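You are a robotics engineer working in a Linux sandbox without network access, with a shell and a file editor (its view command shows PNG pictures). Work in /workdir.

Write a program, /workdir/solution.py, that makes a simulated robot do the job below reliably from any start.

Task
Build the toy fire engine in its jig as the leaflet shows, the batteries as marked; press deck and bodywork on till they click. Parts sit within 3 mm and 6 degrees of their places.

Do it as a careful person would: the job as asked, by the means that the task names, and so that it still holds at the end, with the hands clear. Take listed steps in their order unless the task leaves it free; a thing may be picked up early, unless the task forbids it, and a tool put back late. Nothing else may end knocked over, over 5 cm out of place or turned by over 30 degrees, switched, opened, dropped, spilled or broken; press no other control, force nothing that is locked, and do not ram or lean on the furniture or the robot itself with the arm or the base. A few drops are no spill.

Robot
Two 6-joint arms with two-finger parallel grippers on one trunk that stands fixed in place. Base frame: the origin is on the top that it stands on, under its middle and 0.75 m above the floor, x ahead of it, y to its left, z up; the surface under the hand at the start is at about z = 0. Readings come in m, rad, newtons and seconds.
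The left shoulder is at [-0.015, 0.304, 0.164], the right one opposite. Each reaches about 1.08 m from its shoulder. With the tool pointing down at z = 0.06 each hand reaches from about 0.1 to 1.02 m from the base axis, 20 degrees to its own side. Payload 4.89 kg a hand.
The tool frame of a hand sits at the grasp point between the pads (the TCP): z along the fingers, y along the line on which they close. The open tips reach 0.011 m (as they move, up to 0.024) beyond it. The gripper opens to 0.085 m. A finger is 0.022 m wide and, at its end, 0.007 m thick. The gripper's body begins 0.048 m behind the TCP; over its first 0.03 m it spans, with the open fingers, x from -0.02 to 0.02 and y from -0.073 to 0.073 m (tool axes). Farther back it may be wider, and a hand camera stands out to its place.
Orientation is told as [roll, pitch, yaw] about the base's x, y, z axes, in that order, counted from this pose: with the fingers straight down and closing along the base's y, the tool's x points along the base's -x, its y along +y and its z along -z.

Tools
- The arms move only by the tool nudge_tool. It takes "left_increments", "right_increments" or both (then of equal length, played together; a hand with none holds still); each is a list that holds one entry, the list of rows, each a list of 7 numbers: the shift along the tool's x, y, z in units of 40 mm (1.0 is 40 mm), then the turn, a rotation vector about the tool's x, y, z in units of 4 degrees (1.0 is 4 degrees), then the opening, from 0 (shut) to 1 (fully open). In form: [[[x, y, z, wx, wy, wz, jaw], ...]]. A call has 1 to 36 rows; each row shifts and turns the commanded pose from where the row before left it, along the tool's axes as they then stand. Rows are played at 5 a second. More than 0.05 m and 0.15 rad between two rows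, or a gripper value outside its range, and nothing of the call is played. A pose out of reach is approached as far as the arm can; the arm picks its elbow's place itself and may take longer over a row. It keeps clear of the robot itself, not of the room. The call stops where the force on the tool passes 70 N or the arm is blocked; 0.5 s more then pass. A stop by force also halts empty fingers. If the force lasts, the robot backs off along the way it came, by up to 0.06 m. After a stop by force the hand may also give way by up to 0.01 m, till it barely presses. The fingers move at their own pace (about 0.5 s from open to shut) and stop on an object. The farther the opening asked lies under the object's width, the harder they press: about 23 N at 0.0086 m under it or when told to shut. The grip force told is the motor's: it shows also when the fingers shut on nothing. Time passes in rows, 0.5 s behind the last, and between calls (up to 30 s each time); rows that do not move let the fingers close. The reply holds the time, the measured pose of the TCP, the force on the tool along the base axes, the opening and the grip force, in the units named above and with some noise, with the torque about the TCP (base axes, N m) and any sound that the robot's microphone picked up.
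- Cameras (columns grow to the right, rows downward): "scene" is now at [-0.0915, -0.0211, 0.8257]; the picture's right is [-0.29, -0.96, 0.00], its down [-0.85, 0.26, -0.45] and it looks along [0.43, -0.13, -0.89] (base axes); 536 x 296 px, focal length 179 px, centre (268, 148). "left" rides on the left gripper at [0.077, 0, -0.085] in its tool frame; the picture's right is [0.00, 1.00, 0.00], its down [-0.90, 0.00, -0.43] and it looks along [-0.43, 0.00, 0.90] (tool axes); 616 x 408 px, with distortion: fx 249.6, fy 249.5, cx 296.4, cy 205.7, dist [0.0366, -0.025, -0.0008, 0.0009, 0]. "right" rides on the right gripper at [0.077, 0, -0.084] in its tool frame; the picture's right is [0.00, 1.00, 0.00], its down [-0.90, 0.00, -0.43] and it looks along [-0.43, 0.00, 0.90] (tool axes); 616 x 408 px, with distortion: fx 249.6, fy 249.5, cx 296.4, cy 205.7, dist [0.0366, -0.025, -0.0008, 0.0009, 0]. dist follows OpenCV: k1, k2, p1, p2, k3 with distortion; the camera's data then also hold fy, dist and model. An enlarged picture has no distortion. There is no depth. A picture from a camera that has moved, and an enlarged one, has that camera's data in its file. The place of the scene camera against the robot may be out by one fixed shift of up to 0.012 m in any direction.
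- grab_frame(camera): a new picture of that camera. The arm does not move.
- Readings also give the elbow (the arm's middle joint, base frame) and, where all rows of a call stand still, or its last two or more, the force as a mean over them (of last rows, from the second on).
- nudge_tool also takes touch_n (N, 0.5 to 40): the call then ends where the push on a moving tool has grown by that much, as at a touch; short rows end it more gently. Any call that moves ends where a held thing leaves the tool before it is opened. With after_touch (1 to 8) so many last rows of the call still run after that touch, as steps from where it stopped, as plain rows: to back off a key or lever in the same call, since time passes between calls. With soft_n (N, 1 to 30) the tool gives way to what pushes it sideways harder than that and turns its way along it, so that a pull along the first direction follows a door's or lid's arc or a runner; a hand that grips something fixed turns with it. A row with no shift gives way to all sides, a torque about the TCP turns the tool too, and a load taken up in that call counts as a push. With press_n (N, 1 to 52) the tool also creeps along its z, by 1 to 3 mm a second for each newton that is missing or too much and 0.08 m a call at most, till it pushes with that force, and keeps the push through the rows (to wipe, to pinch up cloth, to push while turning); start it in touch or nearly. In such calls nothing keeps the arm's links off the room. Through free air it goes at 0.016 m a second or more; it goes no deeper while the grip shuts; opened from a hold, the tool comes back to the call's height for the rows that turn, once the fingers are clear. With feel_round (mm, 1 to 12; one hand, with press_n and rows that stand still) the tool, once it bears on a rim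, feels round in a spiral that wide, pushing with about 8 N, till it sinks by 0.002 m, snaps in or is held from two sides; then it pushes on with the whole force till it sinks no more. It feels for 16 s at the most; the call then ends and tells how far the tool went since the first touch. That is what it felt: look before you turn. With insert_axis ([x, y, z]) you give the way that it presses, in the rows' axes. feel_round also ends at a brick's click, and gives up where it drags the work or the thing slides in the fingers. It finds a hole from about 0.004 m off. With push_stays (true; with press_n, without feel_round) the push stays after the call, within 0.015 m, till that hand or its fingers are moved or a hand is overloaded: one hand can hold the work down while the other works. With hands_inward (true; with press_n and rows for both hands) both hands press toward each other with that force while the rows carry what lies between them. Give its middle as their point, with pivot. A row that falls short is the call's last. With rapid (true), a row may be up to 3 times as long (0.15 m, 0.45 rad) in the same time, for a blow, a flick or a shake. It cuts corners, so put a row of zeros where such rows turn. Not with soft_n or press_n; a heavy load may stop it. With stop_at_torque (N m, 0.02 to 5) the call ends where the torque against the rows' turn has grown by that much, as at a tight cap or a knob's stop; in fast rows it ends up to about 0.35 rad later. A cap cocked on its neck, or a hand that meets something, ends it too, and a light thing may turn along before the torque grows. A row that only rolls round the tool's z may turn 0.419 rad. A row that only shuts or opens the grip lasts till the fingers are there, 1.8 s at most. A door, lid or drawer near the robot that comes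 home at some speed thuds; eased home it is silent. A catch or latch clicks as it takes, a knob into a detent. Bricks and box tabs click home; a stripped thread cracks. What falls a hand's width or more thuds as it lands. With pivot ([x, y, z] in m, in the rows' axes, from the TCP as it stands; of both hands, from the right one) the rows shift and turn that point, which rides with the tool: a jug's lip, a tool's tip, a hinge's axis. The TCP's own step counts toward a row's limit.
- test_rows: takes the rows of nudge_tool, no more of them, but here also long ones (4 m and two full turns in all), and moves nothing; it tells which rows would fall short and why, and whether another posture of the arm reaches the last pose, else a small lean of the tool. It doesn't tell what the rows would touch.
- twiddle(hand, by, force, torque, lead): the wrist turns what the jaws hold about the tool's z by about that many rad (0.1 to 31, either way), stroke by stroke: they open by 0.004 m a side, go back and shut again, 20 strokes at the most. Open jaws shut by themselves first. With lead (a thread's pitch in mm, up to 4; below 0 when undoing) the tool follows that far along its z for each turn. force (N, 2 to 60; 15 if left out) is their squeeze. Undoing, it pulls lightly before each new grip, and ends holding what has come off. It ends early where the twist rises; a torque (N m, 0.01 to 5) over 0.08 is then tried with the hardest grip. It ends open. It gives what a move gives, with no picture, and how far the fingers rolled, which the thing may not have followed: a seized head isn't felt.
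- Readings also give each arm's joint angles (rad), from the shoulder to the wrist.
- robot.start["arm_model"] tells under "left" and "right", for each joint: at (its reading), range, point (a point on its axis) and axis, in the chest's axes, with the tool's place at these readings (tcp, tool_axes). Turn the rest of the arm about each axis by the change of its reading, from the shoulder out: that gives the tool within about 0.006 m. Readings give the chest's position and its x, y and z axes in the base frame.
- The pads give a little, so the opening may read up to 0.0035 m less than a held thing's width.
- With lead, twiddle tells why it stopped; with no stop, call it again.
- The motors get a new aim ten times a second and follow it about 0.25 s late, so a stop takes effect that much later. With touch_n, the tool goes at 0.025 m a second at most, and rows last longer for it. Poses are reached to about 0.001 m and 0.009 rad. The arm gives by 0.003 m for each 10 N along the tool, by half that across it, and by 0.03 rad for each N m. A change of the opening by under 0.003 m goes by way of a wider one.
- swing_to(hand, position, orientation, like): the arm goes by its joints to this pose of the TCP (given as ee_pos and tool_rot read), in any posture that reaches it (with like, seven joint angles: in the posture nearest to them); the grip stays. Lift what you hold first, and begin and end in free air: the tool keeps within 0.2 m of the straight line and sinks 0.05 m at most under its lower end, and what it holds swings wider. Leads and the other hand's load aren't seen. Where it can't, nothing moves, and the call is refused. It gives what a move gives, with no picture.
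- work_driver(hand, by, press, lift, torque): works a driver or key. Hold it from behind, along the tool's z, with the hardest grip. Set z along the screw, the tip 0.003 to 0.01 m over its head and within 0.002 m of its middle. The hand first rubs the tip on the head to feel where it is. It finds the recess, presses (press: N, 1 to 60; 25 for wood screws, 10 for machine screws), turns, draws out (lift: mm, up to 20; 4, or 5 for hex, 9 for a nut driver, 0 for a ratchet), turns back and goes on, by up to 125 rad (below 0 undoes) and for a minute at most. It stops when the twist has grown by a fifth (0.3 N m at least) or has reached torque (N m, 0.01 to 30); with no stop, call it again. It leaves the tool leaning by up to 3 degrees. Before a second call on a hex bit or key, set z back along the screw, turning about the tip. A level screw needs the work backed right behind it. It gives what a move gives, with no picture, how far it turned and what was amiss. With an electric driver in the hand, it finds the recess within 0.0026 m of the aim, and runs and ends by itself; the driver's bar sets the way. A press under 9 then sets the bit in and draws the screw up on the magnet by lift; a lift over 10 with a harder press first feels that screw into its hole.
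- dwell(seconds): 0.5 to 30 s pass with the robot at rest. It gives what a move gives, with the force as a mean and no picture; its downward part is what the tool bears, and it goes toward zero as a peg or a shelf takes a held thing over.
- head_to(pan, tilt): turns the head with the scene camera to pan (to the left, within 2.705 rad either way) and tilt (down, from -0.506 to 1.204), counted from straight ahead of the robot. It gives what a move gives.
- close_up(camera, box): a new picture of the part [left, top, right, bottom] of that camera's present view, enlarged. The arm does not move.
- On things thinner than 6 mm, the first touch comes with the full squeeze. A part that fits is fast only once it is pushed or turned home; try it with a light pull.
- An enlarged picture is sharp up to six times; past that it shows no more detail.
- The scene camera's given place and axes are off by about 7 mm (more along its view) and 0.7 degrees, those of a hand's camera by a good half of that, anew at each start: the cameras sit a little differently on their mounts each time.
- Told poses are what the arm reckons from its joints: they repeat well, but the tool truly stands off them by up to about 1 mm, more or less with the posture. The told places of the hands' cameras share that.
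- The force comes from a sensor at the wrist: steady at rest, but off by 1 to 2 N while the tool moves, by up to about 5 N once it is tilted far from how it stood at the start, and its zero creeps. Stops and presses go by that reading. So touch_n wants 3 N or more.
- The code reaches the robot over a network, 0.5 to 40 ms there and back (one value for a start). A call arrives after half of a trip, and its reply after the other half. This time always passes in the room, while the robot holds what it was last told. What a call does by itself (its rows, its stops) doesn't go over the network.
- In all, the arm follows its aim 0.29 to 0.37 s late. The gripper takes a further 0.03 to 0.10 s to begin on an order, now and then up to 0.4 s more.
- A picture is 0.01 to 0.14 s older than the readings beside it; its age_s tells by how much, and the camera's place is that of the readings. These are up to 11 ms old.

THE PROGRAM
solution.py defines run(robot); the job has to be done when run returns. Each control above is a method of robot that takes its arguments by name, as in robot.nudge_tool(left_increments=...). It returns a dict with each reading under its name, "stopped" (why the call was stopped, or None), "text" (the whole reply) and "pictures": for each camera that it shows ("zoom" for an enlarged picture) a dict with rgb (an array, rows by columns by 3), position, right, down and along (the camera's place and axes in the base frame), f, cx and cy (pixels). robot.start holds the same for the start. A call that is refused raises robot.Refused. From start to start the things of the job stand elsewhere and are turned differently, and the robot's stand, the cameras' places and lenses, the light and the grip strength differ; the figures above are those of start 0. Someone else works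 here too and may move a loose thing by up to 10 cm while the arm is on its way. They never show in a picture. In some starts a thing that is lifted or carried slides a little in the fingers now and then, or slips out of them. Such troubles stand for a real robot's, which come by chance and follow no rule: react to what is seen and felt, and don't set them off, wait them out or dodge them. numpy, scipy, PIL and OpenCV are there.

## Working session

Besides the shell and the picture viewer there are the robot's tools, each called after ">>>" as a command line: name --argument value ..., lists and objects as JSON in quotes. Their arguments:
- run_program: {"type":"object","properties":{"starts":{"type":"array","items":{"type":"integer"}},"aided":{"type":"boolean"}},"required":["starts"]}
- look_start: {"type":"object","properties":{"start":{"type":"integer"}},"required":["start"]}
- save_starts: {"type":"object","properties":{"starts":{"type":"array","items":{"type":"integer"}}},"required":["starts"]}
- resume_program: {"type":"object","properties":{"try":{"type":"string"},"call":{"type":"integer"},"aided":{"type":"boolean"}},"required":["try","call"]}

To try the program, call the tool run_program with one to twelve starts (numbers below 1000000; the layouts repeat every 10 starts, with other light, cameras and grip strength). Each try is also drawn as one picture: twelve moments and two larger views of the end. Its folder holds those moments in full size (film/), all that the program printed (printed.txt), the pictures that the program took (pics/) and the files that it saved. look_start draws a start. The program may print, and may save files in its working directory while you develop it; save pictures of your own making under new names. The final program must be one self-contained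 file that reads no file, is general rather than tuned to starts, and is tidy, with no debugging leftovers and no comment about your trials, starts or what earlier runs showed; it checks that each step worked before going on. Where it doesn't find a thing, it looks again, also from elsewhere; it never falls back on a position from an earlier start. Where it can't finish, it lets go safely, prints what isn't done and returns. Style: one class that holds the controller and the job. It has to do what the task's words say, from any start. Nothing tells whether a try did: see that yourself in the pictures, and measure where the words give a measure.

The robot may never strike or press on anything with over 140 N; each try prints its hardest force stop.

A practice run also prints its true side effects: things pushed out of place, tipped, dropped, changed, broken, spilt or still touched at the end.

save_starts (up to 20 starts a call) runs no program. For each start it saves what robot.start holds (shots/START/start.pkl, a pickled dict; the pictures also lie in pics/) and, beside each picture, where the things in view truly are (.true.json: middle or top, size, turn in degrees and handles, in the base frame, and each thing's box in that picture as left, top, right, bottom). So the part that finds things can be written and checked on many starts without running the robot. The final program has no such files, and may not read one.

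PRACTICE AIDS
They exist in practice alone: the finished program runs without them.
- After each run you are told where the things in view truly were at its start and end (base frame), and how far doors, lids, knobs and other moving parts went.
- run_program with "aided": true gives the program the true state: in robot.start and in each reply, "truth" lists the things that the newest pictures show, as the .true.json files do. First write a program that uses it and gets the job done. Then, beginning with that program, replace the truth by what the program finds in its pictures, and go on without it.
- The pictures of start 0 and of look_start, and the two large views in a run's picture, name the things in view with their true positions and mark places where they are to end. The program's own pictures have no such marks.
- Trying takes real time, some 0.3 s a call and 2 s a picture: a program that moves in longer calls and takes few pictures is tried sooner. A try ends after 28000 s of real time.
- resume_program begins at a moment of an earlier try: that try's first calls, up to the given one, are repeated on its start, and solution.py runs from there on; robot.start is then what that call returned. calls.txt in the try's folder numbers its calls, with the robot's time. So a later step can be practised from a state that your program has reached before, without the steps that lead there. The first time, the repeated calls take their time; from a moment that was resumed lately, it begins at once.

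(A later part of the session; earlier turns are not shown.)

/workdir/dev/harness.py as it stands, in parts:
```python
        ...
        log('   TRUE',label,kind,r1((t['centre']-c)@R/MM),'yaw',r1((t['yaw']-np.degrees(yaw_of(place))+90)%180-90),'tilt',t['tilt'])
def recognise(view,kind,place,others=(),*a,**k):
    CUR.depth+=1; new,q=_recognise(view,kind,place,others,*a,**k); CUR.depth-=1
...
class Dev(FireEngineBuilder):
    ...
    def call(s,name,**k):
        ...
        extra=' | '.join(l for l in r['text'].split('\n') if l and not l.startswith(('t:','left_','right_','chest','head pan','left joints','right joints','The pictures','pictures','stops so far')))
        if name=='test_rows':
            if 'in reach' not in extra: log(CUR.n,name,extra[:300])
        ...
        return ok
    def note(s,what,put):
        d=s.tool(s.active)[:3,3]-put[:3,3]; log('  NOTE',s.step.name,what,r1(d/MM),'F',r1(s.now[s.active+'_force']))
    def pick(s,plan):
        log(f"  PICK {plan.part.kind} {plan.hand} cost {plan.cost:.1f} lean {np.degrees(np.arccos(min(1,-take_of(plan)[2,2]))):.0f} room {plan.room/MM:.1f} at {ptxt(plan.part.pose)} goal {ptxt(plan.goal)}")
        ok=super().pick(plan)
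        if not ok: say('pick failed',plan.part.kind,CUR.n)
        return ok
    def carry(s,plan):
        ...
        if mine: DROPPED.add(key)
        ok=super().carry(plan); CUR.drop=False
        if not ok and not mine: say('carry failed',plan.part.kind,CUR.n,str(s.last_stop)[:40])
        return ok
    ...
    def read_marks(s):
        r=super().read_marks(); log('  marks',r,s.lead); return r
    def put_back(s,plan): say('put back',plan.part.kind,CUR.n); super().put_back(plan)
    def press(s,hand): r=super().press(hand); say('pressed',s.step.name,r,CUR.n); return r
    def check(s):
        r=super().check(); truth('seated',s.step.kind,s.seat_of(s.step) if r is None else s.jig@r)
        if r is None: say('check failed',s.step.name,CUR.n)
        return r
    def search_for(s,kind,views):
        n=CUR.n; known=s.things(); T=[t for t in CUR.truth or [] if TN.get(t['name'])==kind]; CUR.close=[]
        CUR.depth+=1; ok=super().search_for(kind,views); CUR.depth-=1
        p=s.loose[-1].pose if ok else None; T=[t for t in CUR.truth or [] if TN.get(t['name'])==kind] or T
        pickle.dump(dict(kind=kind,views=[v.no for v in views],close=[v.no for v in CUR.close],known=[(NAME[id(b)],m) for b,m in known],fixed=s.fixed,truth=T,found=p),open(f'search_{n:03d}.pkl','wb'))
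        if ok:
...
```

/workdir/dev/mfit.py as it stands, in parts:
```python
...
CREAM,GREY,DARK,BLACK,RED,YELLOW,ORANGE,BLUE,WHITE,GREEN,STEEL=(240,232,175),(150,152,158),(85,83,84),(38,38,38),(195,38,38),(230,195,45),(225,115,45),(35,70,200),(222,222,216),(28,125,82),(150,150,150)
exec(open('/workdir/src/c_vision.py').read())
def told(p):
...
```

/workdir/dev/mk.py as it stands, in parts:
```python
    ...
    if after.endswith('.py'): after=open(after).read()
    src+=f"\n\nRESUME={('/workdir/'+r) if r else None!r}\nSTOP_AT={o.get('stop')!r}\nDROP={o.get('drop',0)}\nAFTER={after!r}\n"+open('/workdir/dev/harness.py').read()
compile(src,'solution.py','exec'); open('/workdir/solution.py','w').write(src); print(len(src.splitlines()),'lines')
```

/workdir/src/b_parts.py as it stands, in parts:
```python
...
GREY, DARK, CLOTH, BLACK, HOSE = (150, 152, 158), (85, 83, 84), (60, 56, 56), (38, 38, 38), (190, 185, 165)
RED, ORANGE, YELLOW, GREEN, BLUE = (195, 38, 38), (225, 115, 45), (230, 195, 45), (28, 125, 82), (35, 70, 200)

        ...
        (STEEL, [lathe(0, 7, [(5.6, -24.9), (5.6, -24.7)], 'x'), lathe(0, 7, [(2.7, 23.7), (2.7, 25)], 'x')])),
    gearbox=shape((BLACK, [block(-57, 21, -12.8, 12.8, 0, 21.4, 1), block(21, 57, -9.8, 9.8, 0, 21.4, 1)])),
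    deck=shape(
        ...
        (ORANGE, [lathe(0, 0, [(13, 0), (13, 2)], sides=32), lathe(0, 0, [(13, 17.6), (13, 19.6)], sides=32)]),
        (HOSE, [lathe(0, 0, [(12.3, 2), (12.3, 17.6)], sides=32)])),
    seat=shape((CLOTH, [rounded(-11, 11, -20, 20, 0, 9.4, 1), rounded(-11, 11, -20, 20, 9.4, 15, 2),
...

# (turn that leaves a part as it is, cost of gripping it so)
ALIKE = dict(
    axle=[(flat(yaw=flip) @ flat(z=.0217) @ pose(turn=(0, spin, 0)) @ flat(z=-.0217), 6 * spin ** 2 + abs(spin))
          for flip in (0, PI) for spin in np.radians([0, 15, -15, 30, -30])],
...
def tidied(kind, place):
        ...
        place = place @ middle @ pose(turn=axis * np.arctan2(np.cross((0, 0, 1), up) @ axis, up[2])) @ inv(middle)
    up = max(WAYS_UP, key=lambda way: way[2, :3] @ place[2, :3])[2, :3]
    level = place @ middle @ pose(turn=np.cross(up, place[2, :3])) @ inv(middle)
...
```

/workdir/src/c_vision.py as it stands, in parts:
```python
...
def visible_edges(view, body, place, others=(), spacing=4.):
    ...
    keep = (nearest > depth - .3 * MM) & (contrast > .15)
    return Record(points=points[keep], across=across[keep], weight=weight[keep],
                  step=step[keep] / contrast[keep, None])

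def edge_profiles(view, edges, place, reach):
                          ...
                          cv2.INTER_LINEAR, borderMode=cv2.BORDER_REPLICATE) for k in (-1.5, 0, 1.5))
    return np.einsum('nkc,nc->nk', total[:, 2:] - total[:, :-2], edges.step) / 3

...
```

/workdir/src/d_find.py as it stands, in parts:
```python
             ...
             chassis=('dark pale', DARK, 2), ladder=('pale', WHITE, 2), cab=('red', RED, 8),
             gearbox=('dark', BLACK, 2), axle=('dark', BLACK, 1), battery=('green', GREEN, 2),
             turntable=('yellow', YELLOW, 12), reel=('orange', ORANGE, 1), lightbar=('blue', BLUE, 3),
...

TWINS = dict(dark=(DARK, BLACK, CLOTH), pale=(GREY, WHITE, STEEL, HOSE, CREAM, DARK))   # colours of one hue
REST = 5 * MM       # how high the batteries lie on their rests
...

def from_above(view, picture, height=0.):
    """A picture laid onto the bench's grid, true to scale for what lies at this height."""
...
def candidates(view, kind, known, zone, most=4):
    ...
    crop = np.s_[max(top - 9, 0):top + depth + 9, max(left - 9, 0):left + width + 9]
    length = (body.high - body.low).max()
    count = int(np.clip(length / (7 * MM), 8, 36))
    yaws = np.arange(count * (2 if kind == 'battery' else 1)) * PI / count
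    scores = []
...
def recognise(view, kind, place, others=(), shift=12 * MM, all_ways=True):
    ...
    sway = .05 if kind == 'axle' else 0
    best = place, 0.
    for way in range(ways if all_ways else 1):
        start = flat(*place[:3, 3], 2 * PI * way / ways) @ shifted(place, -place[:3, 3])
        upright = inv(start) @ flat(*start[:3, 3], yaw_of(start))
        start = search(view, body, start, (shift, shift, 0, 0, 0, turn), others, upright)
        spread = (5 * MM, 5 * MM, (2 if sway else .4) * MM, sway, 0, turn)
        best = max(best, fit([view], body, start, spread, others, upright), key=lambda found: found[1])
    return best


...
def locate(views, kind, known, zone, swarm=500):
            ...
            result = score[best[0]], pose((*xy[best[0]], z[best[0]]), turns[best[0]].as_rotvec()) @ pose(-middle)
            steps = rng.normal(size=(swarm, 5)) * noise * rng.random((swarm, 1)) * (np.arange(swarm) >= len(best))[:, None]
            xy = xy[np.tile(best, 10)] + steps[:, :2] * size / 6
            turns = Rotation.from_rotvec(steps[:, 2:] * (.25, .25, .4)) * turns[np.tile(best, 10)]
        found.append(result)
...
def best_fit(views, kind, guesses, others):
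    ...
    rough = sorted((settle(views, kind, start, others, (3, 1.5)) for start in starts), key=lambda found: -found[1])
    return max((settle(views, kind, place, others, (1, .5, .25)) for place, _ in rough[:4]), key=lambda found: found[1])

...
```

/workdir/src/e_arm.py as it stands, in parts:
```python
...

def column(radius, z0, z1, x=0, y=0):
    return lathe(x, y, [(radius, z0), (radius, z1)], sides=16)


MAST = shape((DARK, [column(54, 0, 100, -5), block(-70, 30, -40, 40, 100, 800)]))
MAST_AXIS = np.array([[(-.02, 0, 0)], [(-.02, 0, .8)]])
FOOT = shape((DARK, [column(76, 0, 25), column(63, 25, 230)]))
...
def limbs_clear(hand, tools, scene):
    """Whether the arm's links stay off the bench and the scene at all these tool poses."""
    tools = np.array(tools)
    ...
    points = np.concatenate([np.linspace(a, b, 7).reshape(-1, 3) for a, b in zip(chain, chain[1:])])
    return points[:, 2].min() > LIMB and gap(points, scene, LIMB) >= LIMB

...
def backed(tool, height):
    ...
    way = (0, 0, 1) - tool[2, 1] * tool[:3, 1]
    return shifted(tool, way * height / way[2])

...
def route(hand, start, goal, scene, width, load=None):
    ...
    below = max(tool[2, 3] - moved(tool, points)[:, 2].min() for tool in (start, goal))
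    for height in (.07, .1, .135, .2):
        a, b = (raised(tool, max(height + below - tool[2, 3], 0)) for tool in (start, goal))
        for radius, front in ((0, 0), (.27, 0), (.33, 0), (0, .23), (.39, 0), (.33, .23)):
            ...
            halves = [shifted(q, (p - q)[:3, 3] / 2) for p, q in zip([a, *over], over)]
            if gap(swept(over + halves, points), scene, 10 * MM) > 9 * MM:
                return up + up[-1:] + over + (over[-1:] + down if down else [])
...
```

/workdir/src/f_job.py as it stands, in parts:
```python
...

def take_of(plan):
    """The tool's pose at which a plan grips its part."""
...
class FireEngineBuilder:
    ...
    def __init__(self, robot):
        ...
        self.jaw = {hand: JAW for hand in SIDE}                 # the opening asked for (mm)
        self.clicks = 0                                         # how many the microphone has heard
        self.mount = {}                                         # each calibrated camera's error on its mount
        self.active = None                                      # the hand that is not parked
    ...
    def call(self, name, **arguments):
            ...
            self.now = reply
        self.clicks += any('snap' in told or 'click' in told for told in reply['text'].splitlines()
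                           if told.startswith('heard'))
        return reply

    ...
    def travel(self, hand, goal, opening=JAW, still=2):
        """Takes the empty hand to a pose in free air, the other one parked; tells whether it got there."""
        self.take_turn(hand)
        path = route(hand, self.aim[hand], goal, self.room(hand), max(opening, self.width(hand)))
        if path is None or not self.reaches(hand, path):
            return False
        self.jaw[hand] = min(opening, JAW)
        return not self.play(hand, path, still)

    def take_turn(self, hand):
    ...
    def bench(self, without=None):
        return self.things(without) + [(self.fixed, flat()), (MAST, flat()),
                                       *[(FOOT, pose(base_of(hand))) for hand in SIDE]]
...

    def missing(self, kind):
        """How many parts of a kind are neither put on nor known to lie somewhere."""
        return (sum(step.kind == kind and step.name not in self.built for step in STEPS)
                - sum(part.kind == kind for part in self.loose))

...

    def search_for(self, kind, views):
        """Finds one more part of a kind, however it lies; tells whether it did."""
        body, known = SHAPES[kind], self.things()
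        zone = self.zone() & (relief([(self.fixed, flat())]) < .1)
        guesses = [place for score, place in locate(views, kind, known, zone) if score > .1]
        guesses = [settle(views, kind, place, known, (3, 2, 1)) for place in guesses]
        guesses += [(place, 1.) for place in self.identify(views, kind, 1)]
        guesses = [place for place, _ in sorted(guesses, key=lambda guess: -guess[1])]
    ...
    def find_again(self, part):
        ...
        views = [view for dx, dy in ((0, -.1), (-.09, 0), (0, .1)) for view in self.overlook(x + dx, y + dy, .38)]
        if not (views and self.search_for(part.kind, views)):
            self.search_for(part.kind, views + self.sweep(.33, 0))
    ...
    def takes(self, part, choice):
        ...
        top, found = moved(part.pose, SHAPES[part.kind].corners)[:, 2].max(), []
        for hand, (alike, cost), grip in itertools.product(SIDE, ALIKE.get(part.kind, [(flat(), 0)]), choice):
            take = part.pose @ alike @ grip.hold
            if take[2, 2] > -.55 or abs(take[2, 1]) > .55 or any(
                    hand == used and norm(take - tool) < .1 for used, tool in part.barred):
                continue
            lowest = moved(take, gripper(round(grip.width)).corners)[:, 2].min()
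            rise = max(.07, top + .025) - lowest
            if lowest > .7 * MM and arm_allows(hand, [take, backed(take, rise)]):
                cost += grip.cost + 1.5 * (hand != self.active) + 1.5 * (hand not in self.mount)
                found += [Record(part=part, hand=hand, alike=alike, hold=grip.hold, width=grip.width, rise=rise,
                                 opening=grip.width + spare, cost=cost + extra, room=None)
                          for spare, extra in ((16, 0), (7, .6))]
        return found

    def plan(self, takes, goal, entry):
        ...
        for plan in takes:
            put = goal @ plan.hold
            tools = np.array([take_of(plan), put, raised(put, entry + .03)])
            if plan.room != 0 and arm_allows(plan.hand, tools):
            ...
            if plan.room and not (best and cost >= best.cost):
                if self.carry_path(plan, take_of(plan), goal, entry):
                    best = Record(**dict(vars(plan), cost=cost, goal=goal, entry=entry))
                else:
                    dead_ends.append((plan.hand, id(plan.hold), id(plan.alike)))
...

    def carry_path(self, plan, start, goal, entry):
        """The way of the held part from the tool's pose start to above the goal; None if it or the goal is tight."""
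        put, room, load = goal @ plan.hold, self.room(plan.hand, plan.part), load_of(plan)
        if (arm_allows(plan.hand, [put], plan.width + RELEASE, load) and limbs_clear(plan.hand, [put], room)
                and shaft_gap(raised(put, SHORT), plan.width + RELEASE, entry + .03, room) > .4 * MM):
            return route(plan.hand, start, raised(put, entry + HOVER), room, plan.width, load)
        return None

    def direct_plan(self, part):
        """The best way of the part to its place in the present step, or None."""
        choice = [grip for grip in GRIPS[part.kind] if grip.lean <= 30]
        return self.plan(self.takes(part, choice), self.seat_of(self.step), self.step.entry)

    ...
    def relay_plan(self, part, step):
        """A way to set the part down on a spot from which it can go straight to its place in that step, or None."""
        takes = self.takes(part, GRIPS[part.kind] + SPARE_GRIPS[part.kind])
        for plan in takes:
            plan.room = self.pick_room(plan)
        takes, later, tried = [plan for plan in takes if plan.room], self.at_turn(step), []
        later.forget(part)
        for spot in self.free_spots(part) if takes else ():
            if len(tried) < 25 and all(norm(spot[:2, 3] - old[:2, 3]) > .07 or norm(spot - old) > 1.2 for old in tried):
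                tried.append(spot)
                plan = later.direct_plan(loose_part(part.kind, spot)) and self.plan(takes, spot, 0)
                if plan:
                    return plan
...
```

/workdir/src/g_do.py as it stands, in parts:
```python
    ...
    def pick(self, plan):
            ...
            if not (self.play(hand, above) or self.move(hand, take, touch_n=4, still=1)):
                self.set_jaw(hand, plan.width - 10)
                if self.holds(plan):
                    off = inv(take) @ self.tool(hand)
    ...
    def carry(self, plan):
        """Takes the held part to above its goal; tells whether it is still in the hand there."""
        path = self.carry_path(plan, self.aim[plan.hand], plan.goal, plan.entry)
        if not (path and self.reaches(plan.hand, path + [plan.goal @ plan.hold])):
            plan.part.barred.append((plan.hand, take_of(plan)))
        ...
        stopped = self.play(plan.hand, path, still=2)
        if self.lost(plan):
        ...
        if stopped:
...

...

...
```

View /workdir/dev/v.png

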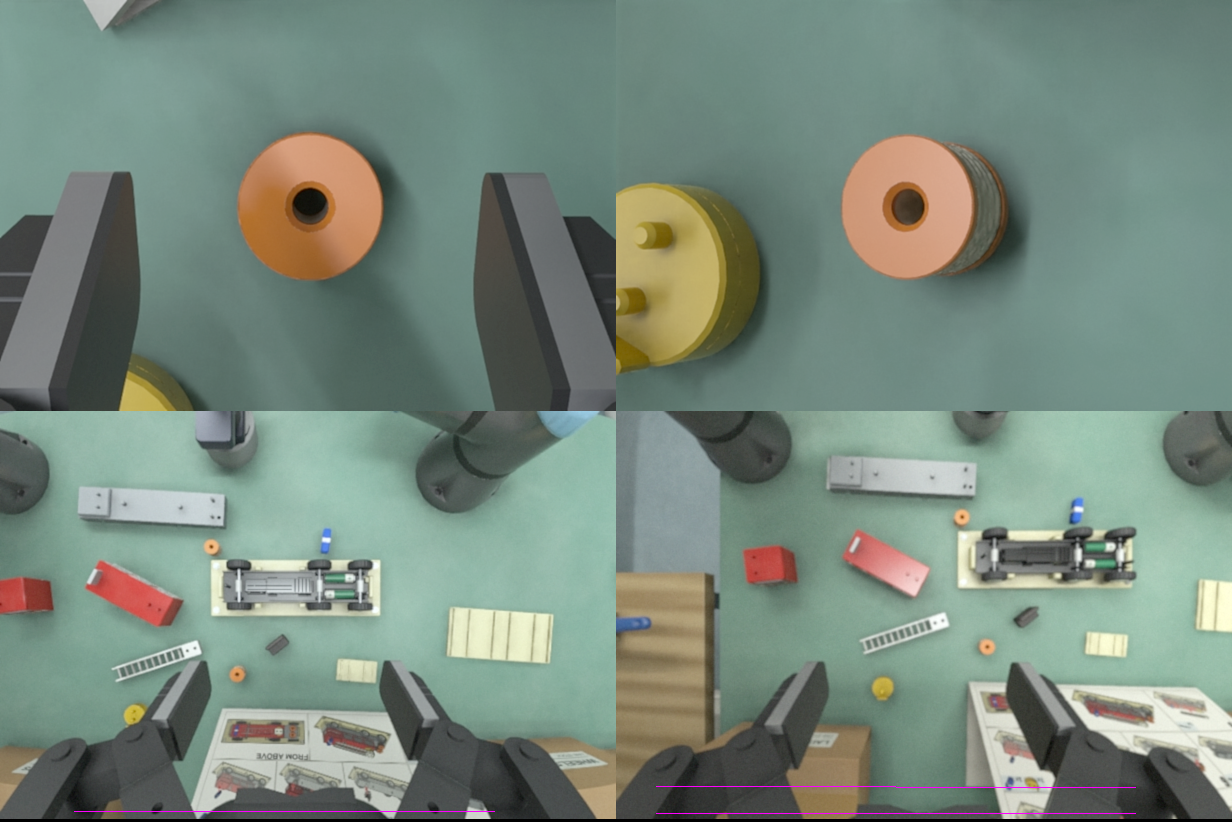

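```bash
cd /workdir; cp -r src src_bak2; cat /tmp/sub.py; cat > /tmp/e1.py <<'E'
from sub import sub
# ---- parts
sub('src/b_parts.py',"""RED, ORANGE,""","""GLOSS = (38, 38, 39)    # a black that turns white where it mirrors a lamp
RED, ORANGE,""")
sub('src/b_parts.py',"gearbox=shape((BLACK,","gearbox=shape((GLOSS,")
sub('src/b_parts.py',"""        (HOSE, [lathe(0, 0, [(12.3, 2), (12.3, 17.6)], sides=32)])),""",
"""        (HOSE, [lathe(0, 0, [(12.3, 2), (12.3, 17.6)], sides=32)]),
        (BLACK, [spot(0, 0, 19.6, 3.2), spot(0, 0, -.1, 3.2)])),""")
sub('src/b_parts.py',"""

# (turn that leaves""","""
# Where each kind of part is pressed, to click it home or to feel how it sits (mm).
TOPS = dict(chassis=[(-12, 0, FLOOR), (68, 0, FLOOR)], axle=[(0, 36, 43.4), (0, -36, 43.4)],
            battery=[(-10, 0, 14), (10, 0, 14)], gearbox=[(-40, 0, 21.4), (40, 0, 21.4)], deck=[(0, 0, 21)],
            reel=[(0, 0, 19.6)], seat=[(-7.5, 0, 33)], tank=[(0, 0, 44)], cab=[(-6, 0, 52)], turntable=[(1.5, 0, 21)],
            lightbar=[(0, 0, 15.3)], ladder=[(-66, 0, 12)])

# (turn that leaves""")
sub('src/b_parts.py',"""    up = max(WAYS_UP""","""    if kind == 'reel' and place[2, 2] < 0:
        place = place @ middle @ WAYS_UP[1] @ inv(middle)
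    up = max(WAYS_UP""")
# ---- vision
sub('src/c_vision.py',"""    return Record(points=points[keep], across=across[keep], weight=weight[keep],
                  step=step[keep] / contrast[keep, None])""",
"""    ways = np.array([(1, 1, 1), (-.8, .8, .8)])[:1 + (body.solids[0].colour == GLOSS), None]
    return Record(points=points[keep], across=across[keep], weight=weight[keep],
                  steps=ways * step[keep] / contrast[keep, None])""")
sub('src/c_vision.py',"np.einsum('nkc,nc->nk', total[:, 2:] - total[:, :-2], edges.step) / 3","np.einsum('nkc,snc->snk', total[:, 2:] - total[:, :-2], edges.steps).max(0) / 3")
sub('src/d_find.py',"gearbox=('dark', BLACK, 2)","gearbox=('dark', GLOSS, 2)")
sub('src/d_find.py',"dark=(DARK, BLACK, CLOTH), pale=(GREY, WHITE, STEEL, HOSE, CREAM, DARK))   # colours of one hue","dark=(DARK, BLACK, GLOSS, CLOTH), pale=(GREY, WHITE, STEEL, HOSE, CREAM, DARK, GLOSS))")
sub('src/d_find.py',"TWINS = dict(","# The colours that may show as one hue.\nTWINS = dict(")
sub('src/d_find.py','''def recognise(view''','''def best_of(found):
    """The best of several (pose, quality)."""
    return max(found, key=lambda entry: entry[1])


def rungs_off(kind, place):
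    """The poses that look nearly the same as this one."""
    return [place @ flat(x * MM) for x in (-26, -13, 13, 26) if kind == 'ladder']


def recognise(view''')
sub('src/d_find.py','''    best = place, 0.
    for way in range(ways if all_ways else 1):
        start = flat(*place[:3, 3], 2 * PI * way / ways) @ shifted(place, -place[:3, 3])
        upright = inv(start) @ flat(*start[:3, 3], yaw_of(start))
        start = search(view, body, start, (shift, shift, 0, 0, 0, turn), others, upright)
        spread = (5 * MM, 5 * MM, (2 if sway else .4) * MM, sway, 0, turn)
        best = max(best, fit([view], body, start, spread, others, upright), key=lambda found: found[1])
    return best
''','''
    def refined(start, shift):
        upright = inv(start) @ flat(*start[:3, 3], yaw_of(start))
        start = search(view, body, start, (shift, shift, 0, 0, 0, turn * bool(shift)), others, upright)
        return fit([view], body, start, (5 * MM, 5 * MM, (2 if sway else .4) * MM, sway, 0, turn), others, upright)

    found = [refined(flat(*place[:3, 3], 2 * PI * way / ways) @ shifted(place, -place[:3, 3]), shift)
             for way in range(ways if all_ways else 1)]
    return best_of(found + [refined(start, 0) for near, _ in found for start in rungs_off(kind, near)])
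''')
sub('src/d_find.py','''    return max((settle(views, kind, place, others, (1, .5, .25)) for place, _ in rough[:4]), key=lambda found: found[1])''',
'''    starts = [start for place, _ in rough[:4] for start in (place, *rungs_off(kind, place))]
    return best_of(settle(views, kind, start, others, (1, .5, .25)) for start in starts)''')
sub('src/d_find.py','''            steps = rng.normal(size=(swarm, 5)) * noise * rng.random((swarm, 1)) * (np.arange(swarm) >= len(best))[:, None]
''','''            steps = rng.normal(size=(swarm, 5)) * noise * rng.random((swarm, 1))
            steps[:len(best)] = 0
''')
# ---- arm
sub('src/e_arm.py','''

def column(radius''','''

def pinches(width, across, *centres, depths=(6, 1, -3), yaws=(0,)):
    """Ways to hold a part between two faces from any side: the pads close along that axis of it, and the tips
    reach so deep beyond one of these points (mm)."""
    axis = dict(x=flat(yaw=PI / 2), y=flat(), z=pose(turn=(PI / 2, 0, 0)))[across]
    return [Record(width=width, cost=4 + .7 * rank, hold=flat(*np.multiply(centre, MM), np.radians(yaw)) @ axis
                   @ pose(turn=(0, angle, 0)) @ flat(yaw=flip) @ flat(z=(depth - fingertip(width)) * MM))
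            for centre in centres for yaw in yaws for angle in np.arange(36) * PI / 18 for flip in (0, PI)
            for rank, depth in enumerate(depths)]


# Those for a part that has fallen over.
PINCHES = dict(
    chassis=pinches(56, 'y', (120, 0, 4), (-120, 0, 4)) + pinches(8.8, 'z', (10, 26, 4.4), (10, -26, 4.4), depths=(5,)),
    axle=pinches(43.4, 'x', (0, 36, 21.7), (0, -36, 21.7), depths=(6,)), battery=pinches(14, 'y', (0, 0, 7)),
    gearbox=pinches(25.6, 'y', (-46, 0, 11)) + pinches(21.4, 'z', (0, 5, 10.7), (0, -5, 10.7), depths=(4, 0)),
    deck=pinches(56, 'y', (115, 0, 10), (-115, 0, 10)) + pinches(21, 'z', (0, 18, 10.5), (0, -18, 10.5), depths=(4,)),
    reel=pinches(26, 'y', (0, 0, 9.8)), seat=pinches(40, 'y', (-2, 0, 10)) + pinches(22, 'x', (0, 0, 9)),
    tank=pinches(56, 'y', (50, 0, 22), (-50, 0, 22)) + pinches(44, 'z', (0, 16, 22), (0, -16, 22), depths=(4,)),
    cab=pinches(56, 'y', (0, 0, 26), depths=(-6,)) + pinches(62, 'x', (0, 0, 22), depths=(-6,)),
    turntable=pinches(38, 'y', (0, 0, 7), yaws=range(0, 180, 20)),
    lightbar=pinches(44, 'y', (0, 0, 7), depths=(3, 0, -2)) + pinches(14, 'x', (0, 0, 7)),
    ladder=pinches(26, 'y', (-72, 0, 6), (72, 0, 6)) + pinches(12, 'z', (-45, 9, 6), (-45, -9, 6), depths=(4, 1)))


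def above_mat(tool, *widths):
    return all(moved(tool, gripper(round(width)).corners)[:, 2].min() > .7 * MM for width in widths)


def least_tilt(body, hold, width):
    """A part's pose on the mat, as nearly upright as the hand that holds it so can put it; None if it cannot."""
    axis, lean = np.cross(hold[:3, 2], (0, 0, -1)) + 1e-9, np.arccos(np.clip(-hold[2, 2], -1, 1))
    for steepest in np.radians([70, 60, 50, 40]):
        lie = pose(turn=axis / norm(axis) * max(lean - steepest, 0))
        corner = body.corners[np.argmin(moved(lie, body.corners)[:, 2])]
        lie = shifted(lie, corner * (1, 1, 0) - moved(lie, corner))
        if above_mat(lie @ hold, width, width + RELEASE):
            return lie
    return None


def column(radius''')
sub('src/e_arm.py','''MAST_AXIS =''','''WALL = shape((GREY, [block(730, 800, -1500, 1500, 0, 1500)]))      # the hands never work beyond the bench's back
MAST_AXIS =''')
sub('src/e_arm.py','''    return points[:, 2].min() > LIMB and gap(points, scene, LIMB) >= LIMB''',
'''    rim = np.concatenate([arm.top + 1.42 * arm.inward + np.cross(arm.inward, (0, 0, .326 * np.sin(angle)))
                          - (0, 0, .045 * np.cos(angle)) for angle in np.linspace(-1.2, 1.2, 9)])
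    return points[:, 2].min() > LIMB and gap(points, scene, LIMB) >= LIMB and gap(rim, scene, .02) >= .02''')
sub('src/e_arm.py','''"""Whether the arm's links stay off the bench and the scene at all these tool poses."""''','''"""Whether the arm's links and the rim of its shoulder stay off the bench and the scene at these tool poses."""''')
sub('src/e_arm.py',"way * height / way[2])","way * height / max(way[2], .5))")
sub('src/e_arm.py','''    for height in (.07, .1, .135, .2):
''','''    for margin, height in itertools.product((10 * MM, 3 * MM), (.07, .1, .135, .2)):
''')
sub('src/e_arm.py',"gap(swept(over + halves, points), scene, 10 * MM) > 9 * MM","gap(swept(over + halves, points), scene, margin) >= margin")
# ---- job
sub('src/f_job.py','''        self.clicks = 0                                         # how many the microphone has heard
''','''        self.snaps = self.pops = 0                              # joints heard to click home, and to come apart
''')
sub('src/f_job.py','''        self.clicks += any('snap' in told or 'click' in told for told in reply['text'].splitlines()
                           if told.startswith('heard'))
''','''        heard = ' '.join(told for told in reply['text'].splitlines() if told.startswith('heard'))
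        self.snaps += heard.count('snap')
        self.pops += heard.count('pop')
''')
sub('src/f_job.py','''        path = route(hand, self.aim[hand], goal, self.room(hand), max(opening, self.width(hand)))
        if path is None or not self.reaches(hand, path):
            return False
        self.jaw[hand] = min(opening, JAW)
        return not self.play(hand, path, still)
''','''        start = self.aim[hand]
        path = route(hand, start, goal, self.room(hand), max(opening, self.width(hand)))
        if path is None or not self.reaches(hand, path):
            return False
        self.jaw[hand] = min(opening, JAW)
        stopped = self.play(hand, path, still)
        if stopped:
            back = [start, *path][np.argmin([norm(tool - self.aim[hand]) for tool in path])::-1]
            self.play(hand, line(self.aim[hand], back[0]) + back)
        return not stopped
''')
sub('src/f_job.py','''tells whether it got there."""''','''tells whether it got there. Where it
        meets something, it returns the way it came."""''')
sub('src/f_job.py',"[(self.fixed, flat()), (MAST, flat()),","[(self.fixed, flat()), (WALL, flat()), (MAST, flat()),")
sub('src/f_job.py','''    def search_for(self, kind, views):
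        """Finds one more part of a kind, however it lies; tells whether it did."""
        body, known = SHAPES[kind], self.things()
        zone = self.zone() & (relief([(self.fixed, flat())]) < .1)
        guesses = [place for score, place in locate(views, kind, known, zone) if score > .1]
        guesses = [settle(views, kind, place, known, (3, 2, 1)) for place in guesses]
''','''    def search_for(self, kind, views, hints=()):
        """Finds one more part of a kind, however it lies, or near one of these poses; tells whether it did."""
        body, known = SHAPES[kind], self.things()
        tall = [(Record(solids=[solid for solid in self.fixed.solids if solid.corners[:, 2].max() > .1]), flat())]
        views = [masked(view, tall) for view in views]
        guesses = [place for score, place in locate(views, kind, known, self.zone() & ~footprint(tall)) if score > .1]
        guesses = [settle(views, kind, place, known, (3, 2, 1)) for place in (*guesses, *hints)]
''')
sub('src/d_find.py','''def from_above(''','''def masked(view, scene):
    """The view without the hues of a scene of (shape, pose)."""
    rest = 1 - silhouette(view, scene)
    return Record(**dict(vars(view), shares={hue: share * rest for hue, share in view.shares.items()}))


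def from_above(''')
sub('src/f_job.py','''        if not (views and self.search_for(part.kind, views)):''','''        if not (views and self.search_for(part.kind, views, [part.pose])):''')
sub('src/f_job.py','''        for hand, (alike, cost), grip in itertools.product(SIDE, ALIKE.get(part.kind, [(flat(), 0)]), choice):
            take = part.pose @ alike @ grip.hold
            if take[2, 2] > -.55 or abs(take[2, 1]) > .55 or any(
                    hand == used and norm(take - tool) < .1 for used, tool in part.barred):
                continue
            lowest = moved(take, gripper(round(grip.width)).corners)[:, 2].min()
            rise = max(.07, top + .025) - lowest
            if lowest > .7 * MM and arm_allows(hand, [take, backed(take, rise)]):
                cost += grip.cost + 1.5 * (hand != self.active) + 1.5 * (hand not in self.mount)
                found += [Record(part=part, hand=hand, alike=alike, hold=grip.hold, width=grip.width, rise=rise,
                                 opening=grip.width + spare, cost=cost + extra, room=None)
                          for spare, extra in ((16, 0), (7, .6))]
''','''        for hand, (alike, cost), grip in itertools.product(SIDE, ALIKE.get(part.kind, [(flat(), 0)]), choice):
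            take = part.pose @ alike @ grip.hold
            if (take[2, 2] > -.32 or abs(take[2, 1]) > .55 or not above_mat(take, grip.width)
                    or any(hand == used and norm(take - tool) < .1 for used, tool in part.barred)):
                continue
            rise = max(.07, top + .025) - moved(take, gripper(round(grip.width)).corners)[:, 2].min()
            if arm_allows(hand, [take, backed(take, rise)]):
                cost += (grip.cost + 1.5 * (hand != self.active) + 1.5 * (hand not in self.mount)
                         + 2 * (1 + take[2, 2]) + 8 * take[2, 1] ** 2)
                found += [Record(part=part, hand=hand, alike=alike, hold=grip.hold, width=grip.width, rise=rise,
                                 opening=grip.width + spare, cost=cost + extra, room=None, lie=flat())
                          for spare, extra in ((16, 0), (7, .6))]
''')
sub('src/f_job.py','''            put = goal @ plan.hold
            tools =''','''            put = goal @ plan.lie @ plan.hold
            tools =''')
sub('src/f_job.py','''                if self.carry_path(plan, take_of(plan), goal, entry):
                    best = Record(**dict(vars(plan), cost=cost, goal=goal, entry=entry))
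''','''                whole = Record(**dict(vars(plan), cost=cost, goal=goal @ plan.lie, entry=entry))
                if self.fits_goal(whole) and self.carry_path(whole, take_of(plan)):
                    best = whole
''')
sub('src/f_job.py','''    def carry_path(self, plan, start, goal, entry):
        """The way of the held part from the tool's pose start to above the goal; None if it or the goal is tight."""
        put, room, load = goal @ plan.hold, self.room(plan.hand, plan.part), load_of(plan)
        if (arm_allows(plan.hand, [put], plan.width + RELEASE, load) and limbs_clear(plan.hand, [put], room)
                and shaft_gap(raised(put, SHORT), plan.width + RELEASE, entry + .03, room) > .4 * MM):
            return route(plan.hand, start, raised(put, entry + HOVER), room, plan.width, load)
        return None
''','''    def fits_goal(self, plan):
        """Whether the hand has room to bring the part down to its goal and to let go."""
        put, room, opening = plan.goal @ plan.hold, self.room(plan.hand, plan.part), plan.width + RELEASE
        return (arm_allows(plan.hand, [put], opening, load_of(plan)) and limbs_clear(plan.hand, [put], room)
                and shaft_gap(raised(put, SHORT), opening, plan.entry + .03, room) > .4 * MM)

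    def carry_path(self, plan, start):
        """The way of the held part from this pose of the tool to above its goal, or None."""
        return route(plan.hand, start, raised(plan.goal @ plan.hold, plan.entry + HOVER),
                     self.room(plan.hand, plan.part), plan.width, load_of(plan))
''')
sub('src/f_job.py','''        choice = [grip for grip in GRIPS[part.kind] if grip.lean <= 30]
''','''        choice = [grip for grip in GRIPS[part.kind] if grip.lean <= 30 and not fallen_over(part)]
''')
sub('src/f_job.py','''def take_of(plan)''','''def fallen_over(part):
    return part.pose[2, 2] < .8


def take_of(plan)''')
sub('src/f_job.py','''        """A way to set the part down on a spot from which it can go straight to its place in that step, or None."""
        takes = self.takes(part, GRIPS[part.kind] + SPARE_GRIPS[part.kind])
        for plan in takes:
            plan.room = self.pick_room(plan)
        takes, later, tried = [plan for plan in takes if plan.room], self.at_turn(step), []
        later.forget(part)
''','''        """A way to set the part down on a spot from which it can go straight to its place in that step, or None.
        One that has fallen over is set down upright, or else so that it tips back toward that."""
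        kind, later, tried = part.kind, self.at_turn(step), []
        takes = self.takes(part, PINCHES[kind] if fallen_over(part) else GRIPS[kind] + SPARE_GRIPS[kind])
        for plan in takes:
            plan.lie = least_tilt(SHAPES[kind], plan.hold, plan.width)
            plan.cost += np.inf if plan.lie is None else 12 * norm(turn_of(plan.lie))
        takes = sorted((plan for plan in takes if plan.lie is not None), key=lambda plan: plan.cost)
        takes = list(itertools.islice(filter(self.pick_room, takes), 80))
        later.forget(part)
''')
sub('src/f_job.py','''            if len(tried) < 25 and all(norm(spot[:2, 3] - old[:2, 3]) > .07 or norm(spot - old) > 1.2 for old in tried):
                tried.append(spot)
                plan = later.direct_plan(loose_part(part.kind, spot)) and self.plan(takes, spot, 0)''',
'''            if len(tried) < 40 and all(norm((spot - old)[:2, 3]) > .07 or norm(spot - old) > 1.2 for old in tried):
                tried.append(spot)
                plan = later.direct_plan(loose_part(kind, spot)) and self.plan(takes, spot, 0)''')
# ---- doing
sub('src/g_do.py','''                self.set_jaw(hand, plan.width - 10)
''','''                self.set_jaw(hand, plan.width + 3)
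                self.set_jaw(hand, plan.width - 10)
''')
sub('src/g_do.py',"path = self.carry_path(plan, self.aim[plan.hand], plan.goal, plan.entry)\n","path = self.carry_path(plan, self.aim[plan.hand])\n")
sub('src/g_do.py','''        goal = raised(place @ plan.hold, HOVER)
        high = raised(self.aim[hand], .04)
        self.play(hand, route(hand, self.aim[hand], goal, self.room(hand, plan.part), plan.width, load_of(plan))
                  or line(self.aim[hand], high) + swing(hand, high, raised(goal, .1), .3) + line(raised(goal, .1), goal))
''','''        start, goal = self.aim[hand], raised(place @ plan.hold, HOVER)
        a, b = raised(start, .04), raised(goal, .1)
        self.play(hand, route(hand, start, goal, self.room(hand, plan.part), plan.width, load_of(plan))
                  or line(start, a) + swing(hand, a, b, .3) + line(b, goal))
''')
sub('src/g_do.py','''        sway = 0 if plan.part.kind == 'axle' else min(.02 / (body.high - body.low).max(), .25)
''','''        length = (body.high - body.low).max()
        sway = .02 / length if length > .1 else 0
''')
sub('src/g_do.py','''        if better > max(quality + .06, .3) and misplaced(body, held, slid) > 2 * MM:
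''','''        sunk = (middle_of(body, held) - middle_of(body, slid))[2]
        if better > max(quality + .06, .3) and misplaced(body, held, slid) > 2 * MM and sunk > -.5 * MM:
''')
sub('src/g_do.py',"hand, step, before = plan.hand, self.step, self.clicks","hand, step, before = plan.hand, self.step, self.snaps")
sub('src/g_do.py','''            if not self.move(hand, raised(aim, step.entry + 3 * MM), still=1, touch_n=6):
                self.note('entry', put)
''','''            self.move(hand, raised(aim, step.entry + 3 * MM), still=1, touch_n=6)
''')
sub('src/g_do.py','''                self.note('down', put)
''','')
sub('src/g_do.py',"if self.clicks > before or (short","if self.snaps > before or (short")
s=open('/workdir/src/g_do.py').read()
a=s.index('    def note(self'); b=s.index('    def read_marks')
s=s[:a]+'''    def not_fast(self):
        """How many of the joints that should have clicked by now have not, or have come apart again."""
        return sum(step.click for step in STEPS[:STEPS.index(self.step) + 1]) - self.snaps + self.pops

    def press(self, step, seat, top):
        """Presses with the shut fingertips on one top of a part; tells whether that is down at its full depth."""
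        x, y, z = top
        spots = [(grip.cost + .3 * norm(seat @ grip.hold - self.aim[hand]) + 2 * (hand != self.active), hand,
                  seat @ grip.hold) for grip in grips(0, z, (x,), (y,), (0, 90), 30) for hand in SIDE]
        for _, hand, spot in sorted(spots, key=lambda entry: entry[0]):
            if (arm_allows(hand, [spot], 0) and limbs_clear(hand, [spot], self.room(hand))
                    and shaft_gap(raised(spot, 3 * MM), 0, .04, self.room(hand)) > MM
                    and self.travel(hand, raised(spot, .05), 0)):
                self.move(hand, raised(spot, 15 * MM), touch_n=5)
                for force in (6, 14, 28):
                    self.move(hand, raised(spot, -(2 + force / 2) * MM), touch_n=force, step=.002)
                    proud = self.tool(hand)[2, 3] - spot[2, 3]
                    if not (step.click and self.not_fast() > 0 and abs(proud) < 4 * MM):
                        break
                self.move(hand, raised(spot, .05), still=1)
                return -3 * MM < proud < 1.5 * MM
        return False

    def check(self, part):
        """Measures from two sides how the step's part sits; gives its pose in the jig, or None where it seems amiss."""
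        body, seat = SHAPES[part.kind], part.pose
        views = self.look_round(moved(seat, body.corners), 2)
        for view in views:
            view.camera = self.jig @ inv(self.engine_in(view, [(body, seat)])) @ view.camera
        spin = 0 if part.kind == 'axle' else .05
        place, quality = best_of(fit(views, body, start, (3 * MM, 3 * MM, 3 * MM, .05, spin, .05), self.assembly(),
                                     pose(middle_of(body, flat()))) for start in (seat, *rungs_off(part.kind, seat)))
        if quality < .27 or misplaced(body, seat, place) > 3.5 * MM:
            return None
        error = inv(seat) @ place
        return inv(self.jig) @ seat @ flat(*.7 * error[:2, 3], 0, .7 * yaw_of(error))

'''+s[b:]
a=s.index('    def relay(self'); b=s.index('    def prepare')
s=s[:a]+'''    def relay(self, part):
        """Moves a part to a spot from which it can be put on; tells whether there was a way to try."""
        step = next(step for step in STEPS if step.kind == part.kind and step.name not in self.built)
        plan = self.relay_plan(part, step)
        if plan and self.pick(plan) and self.carry(plan):
            part.barred = []
            if self.set_down(plan, plan.goal) and plan.lie[2, 2] < .999:
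                self.find_again(part)
        return plan is not None

    def make_room(self, part):
        """Moves away a loose part that hems this one in; tells whether there was one to try."""
        outline = moved(part.pose, SHAPES[part.kind].outline)
        near = [(gap(outline, [(SHAPES[rest.kind], rest.pose)], .04), rest) for rest in self.loose if rest is not part]
        return any(self.relay(rest) for apart, rest in sorted(near, key=lambda entry: entry[0]) if apart < .02)

'''+s[b:]
a=s.index('    def fit_in'); b=s.index('def run(robot)')
s=s[:a]+'''    def fit_in(self, plan):
        """Takes a part to its place and leaves it there; tells whether it got so far."""
        if not (self.pick(plan) and self.carry(plan)):
            return False
        put = self.line_up(plan)
        if self.lost(plan):
            return False
        if put is None or not self.set_in(plan, put):
            self.put_back(plan)
            return False
        self.let_go(plan, plan.entry + .035)
        return True

    def finish(self, part):
        """Makes sure that a part left at its place sits there and, where it should, has clicked home."""
        step = self.step
        part.pose = self.seat_of(step)
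        place = self.check(part)
        if (self.not_fast() > 0 if step.click else place is None) and not all(
                [self.press(step, part.pose, top) for top in TOPS[step.kind]]) and (not step.click or self.not_fast()):
            self.find_again(part)
            return False
        self.forget(part)
        self.built[step.name] = Record(kind=step.kind, pose=self.seat_of(step, flat()) if place is None else place)
        return True

    def put_on(self, step):
        """Does one step of the leaflet; tells whether it worked."""
        self.step, surveys = step, 0
        if step.kind == 'battery' and not self.plus_forward and not self.read_marks():
            return False
        for _ in range(14):
            fallen_in = [part for part in self.lying(step.kind) for alike, _ in ALIKE.get(step.kind, [(flat(), 0)])
                         if misplaced(SHAPES[step.kind], part.pose @ alike, self.seat_of(step)) < 4 * MM]
            if fallen_in and self.finish(fallen_in[0]):
                return True
            parts = self.lying(step.kind)
            plan = min(filter(None, map(self.direct_plan, parts)), key=lambda plan: plan.cost, default=None)
            if plan:
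                if self.fit_in(plan) and self.finish(plan.part):
                    return True
            elif not (any(map(self.relay, parts)) or any(map(self.make_room, parts))):
                surveys += 1
                if surveys > 2:
                    break
                self.survey()
        return False

    def secure(self):
        """Presses on the topmost parts, and so on all under them, while a joint is not fast."""
        for step in STEPS[::-1]:
            if step.click and self.not_fast() > 0 and all(rest.on != step.name for rest in STEPS):
                self.press(step, self.jig @ self.built[step.name].pose, TOPS[step.kind][0])

    def withdraw(self):
        """Sets down what the hand at work may still hold, and takes it up and away from the engine."""
        hand = self.active
        if hand and self.width(hand) > 3 and self.now[hand + '_grasp_force'] > 5:
            self.move(hand, raised(self.aim[hand], -self.aim[hand][2, 3]), step=.005, touch_n=4)
            self.set_jaw(hand, self.width(hand) + RELEASE)
            self.move(hand, backed(self.aim[hand], .08))
        if hand and not self.travel(hand, aside(hand, .35)):
            self.move(hand, raised(self.aim[hand], .1), touch_n=10)

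    def build(self):
        try:
            if self.find_jig():
                self.survey()
                self.prepare()
                if all(map(self.put_on, STEPS)):
                    self.secure()
        except self.robot.Refused as refusal:
            print('The robot refused:', refusal)
        self.withdraw()
        left = [step.name for step in STEPS if step.name not in self.built]
        if left:
            print('Not put on:', ', '.join(left))
        else:
            print('Not all parts have clicked home.' if self.not_fast() > 0 else 'The fire engine is built.')


'''+s[b:]
open('/workdir/src/g_do.py','w').write(s)
sub('src/g_do.py','''till it stands, and lets it go."""''','''till it stands, and lets it go; False if it fell first."""''')
sub('src/g_do.py','''        if not self.lost(plan):
            self.let_go(plan, plan.rise)
            plan.part.pose = place
''','''        if self.lost(plan):
            return False
        self.let_go(plan, plan.rise)
        plan.part.pose = place
        return True
''')
sub('src/g_do.py','''                awkward = [part for part in self.loose if part.kind == step.kind and not later.direct_plan(part)]
                if not any(self.relay(part, step) for part in awkward):''','''                if not any(self.relay(part) for part in self.lying(step.kind) if not later.direct_plan(part)):''')
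sub('src/g_do.py',"            self.lead = lead\n","")
sub('src/f_job.py','''    def missing(self, kind):''','''    def lying(self, kind):
        return [part for part in self.loose if part.kind == kind]

    def missing(self, kind):''')
sub('src/f_job.py','''        return (sum(step.kind == kind and step.name not in self.built for step in STEPS)
                - sum(part.kind == kind for part in self.loose))''','''        return sum(step.kind == kind and step.name not in self.built for step in STEPS) - len(self.lying(kind))''')
# ---- harness
sub('dev/harness.py','''    def note(s,what,put):
        d=s.tool(s.active)[:3,3]-put[:3,3]; log('  NOTE',s.step.name,what,r1(d/MM),'F',r1(s.now[s.active+'_force']))
''','''    def set_in(s,plan,put):
        n=CUR.n; ok=super().set_in(plan,put); d=s.tool(s.active)[:3,3]-put[:3,3]; log('  SET',s.step.name,ok,r1(d/MM),'calls',CUR.n-n)
        if CUR.n-n>3: say('set_in',s.step.name,ok,n,CUR.n-n)
        return ok
    def relay(s,part):
        t=time.time(); f=fallen_over(part); r=super().relay(part)
        if f or not r: say('relay',part.kind,'fallen' if f else '',r,CUR.n)
        return r
''')
sub('dev/harness.py',"log('  marks',r,s.lead)","log('  marks',r,s.plus_forward)")
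sub('dev/harness.py',"def press(s,hand): r=super().press(hand); say('pressed',s.step.name,r,CUR.n); return r","def press(s,step,*a): n=s.not_fast(); r=super().press(step,*a); say('pressed',step.name,r,n,'->',s.not_fast(),CUR.n); return r")
sub('dev/harness.py',"def check(s):\n        r=super().check();","def check(s,part):\n        r=super().check(part);")
sub('dev/harness.py',"def search_for(s,kind,views):","def search_for(s,kind,views,hints=()):")
sub('dev/harness.py',"ok=super().search_for(kind,views)","ok=super().search_for(kind,views,hints)")
sub('dev/harness.py',"truth=T,found=p)","truth=T,found=p,hints=hints)")
sub('dev/harness.py',"""        if not ok: say('pick failed',plan.part.kind,CUR.n)""","""        if not ok and len(plan.part.barred)>nb: say('pick failed',plan.part.kind,CUR.n)""")
sub('dev/harness.py',"        ok=super().pick(plan)","        nb=len(plan.part.barred); ok=super().pick(plan)")
sub('dev/harness.py',"goal {ptxt(plan.goal)}\")","goal {ptxt(plan.goal)} tilt {np.degrees(norm(turn_of(plan.lie))):.0f} w {plan.width}\")")
sub('dev/harness.py',"        if name=='test_rows':","        if 'leant' in extra or 'its limit' in extra or 'pop' in extra: print(CUR.n,extra[:90])\n        if name=='test_rows':")
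sub('dev/harness.py',"        ok=super().carry(plan); CUR.drop=False","        s.last_stop=None; ok=super().carry(plan); CUR.drop=False")
sub('dev/harness.py',"if not ok and not mine: say('carry failed',plan.part.kind,CUR.n,str(s.last_stop)[:40])","if not ok and not mine: say('carry failed',plan.part.kind,CUR.n,str(s.last_stop)[-60:-20])")
E
PYTHONPATH=/tmp python /tmp/e1.py; cat dev/s4.py; export OMP_NUM_THREADS=1 OPENBLAS_NUM_THREADS=1; time python dev/mk.py dev && time python -c "exec(open('solution.py').read().split('RESUME=')[0])"
```

```text
def sub(f,a,b):
    f='/workdir/'+f; s=open(f).read(); assert s.count(a)==1,(f,a,s.count(a)); open(f,'w').write(s.replace(a,b))
exec(open('/workdir/dev/w.py').read())
for L in map(int,sys.argv[1:] or range(10)):
    t0=time.time(); r=simulate(world(L)); print(L,'%.0fs'%(time.time()-t0),*r,flush=True)
1908 lines
real	0m0.071s
user	0m0.058s
sys	0m0.012s

real	0m1.144s
user	0m0.938s
sys	0m0.072s
```

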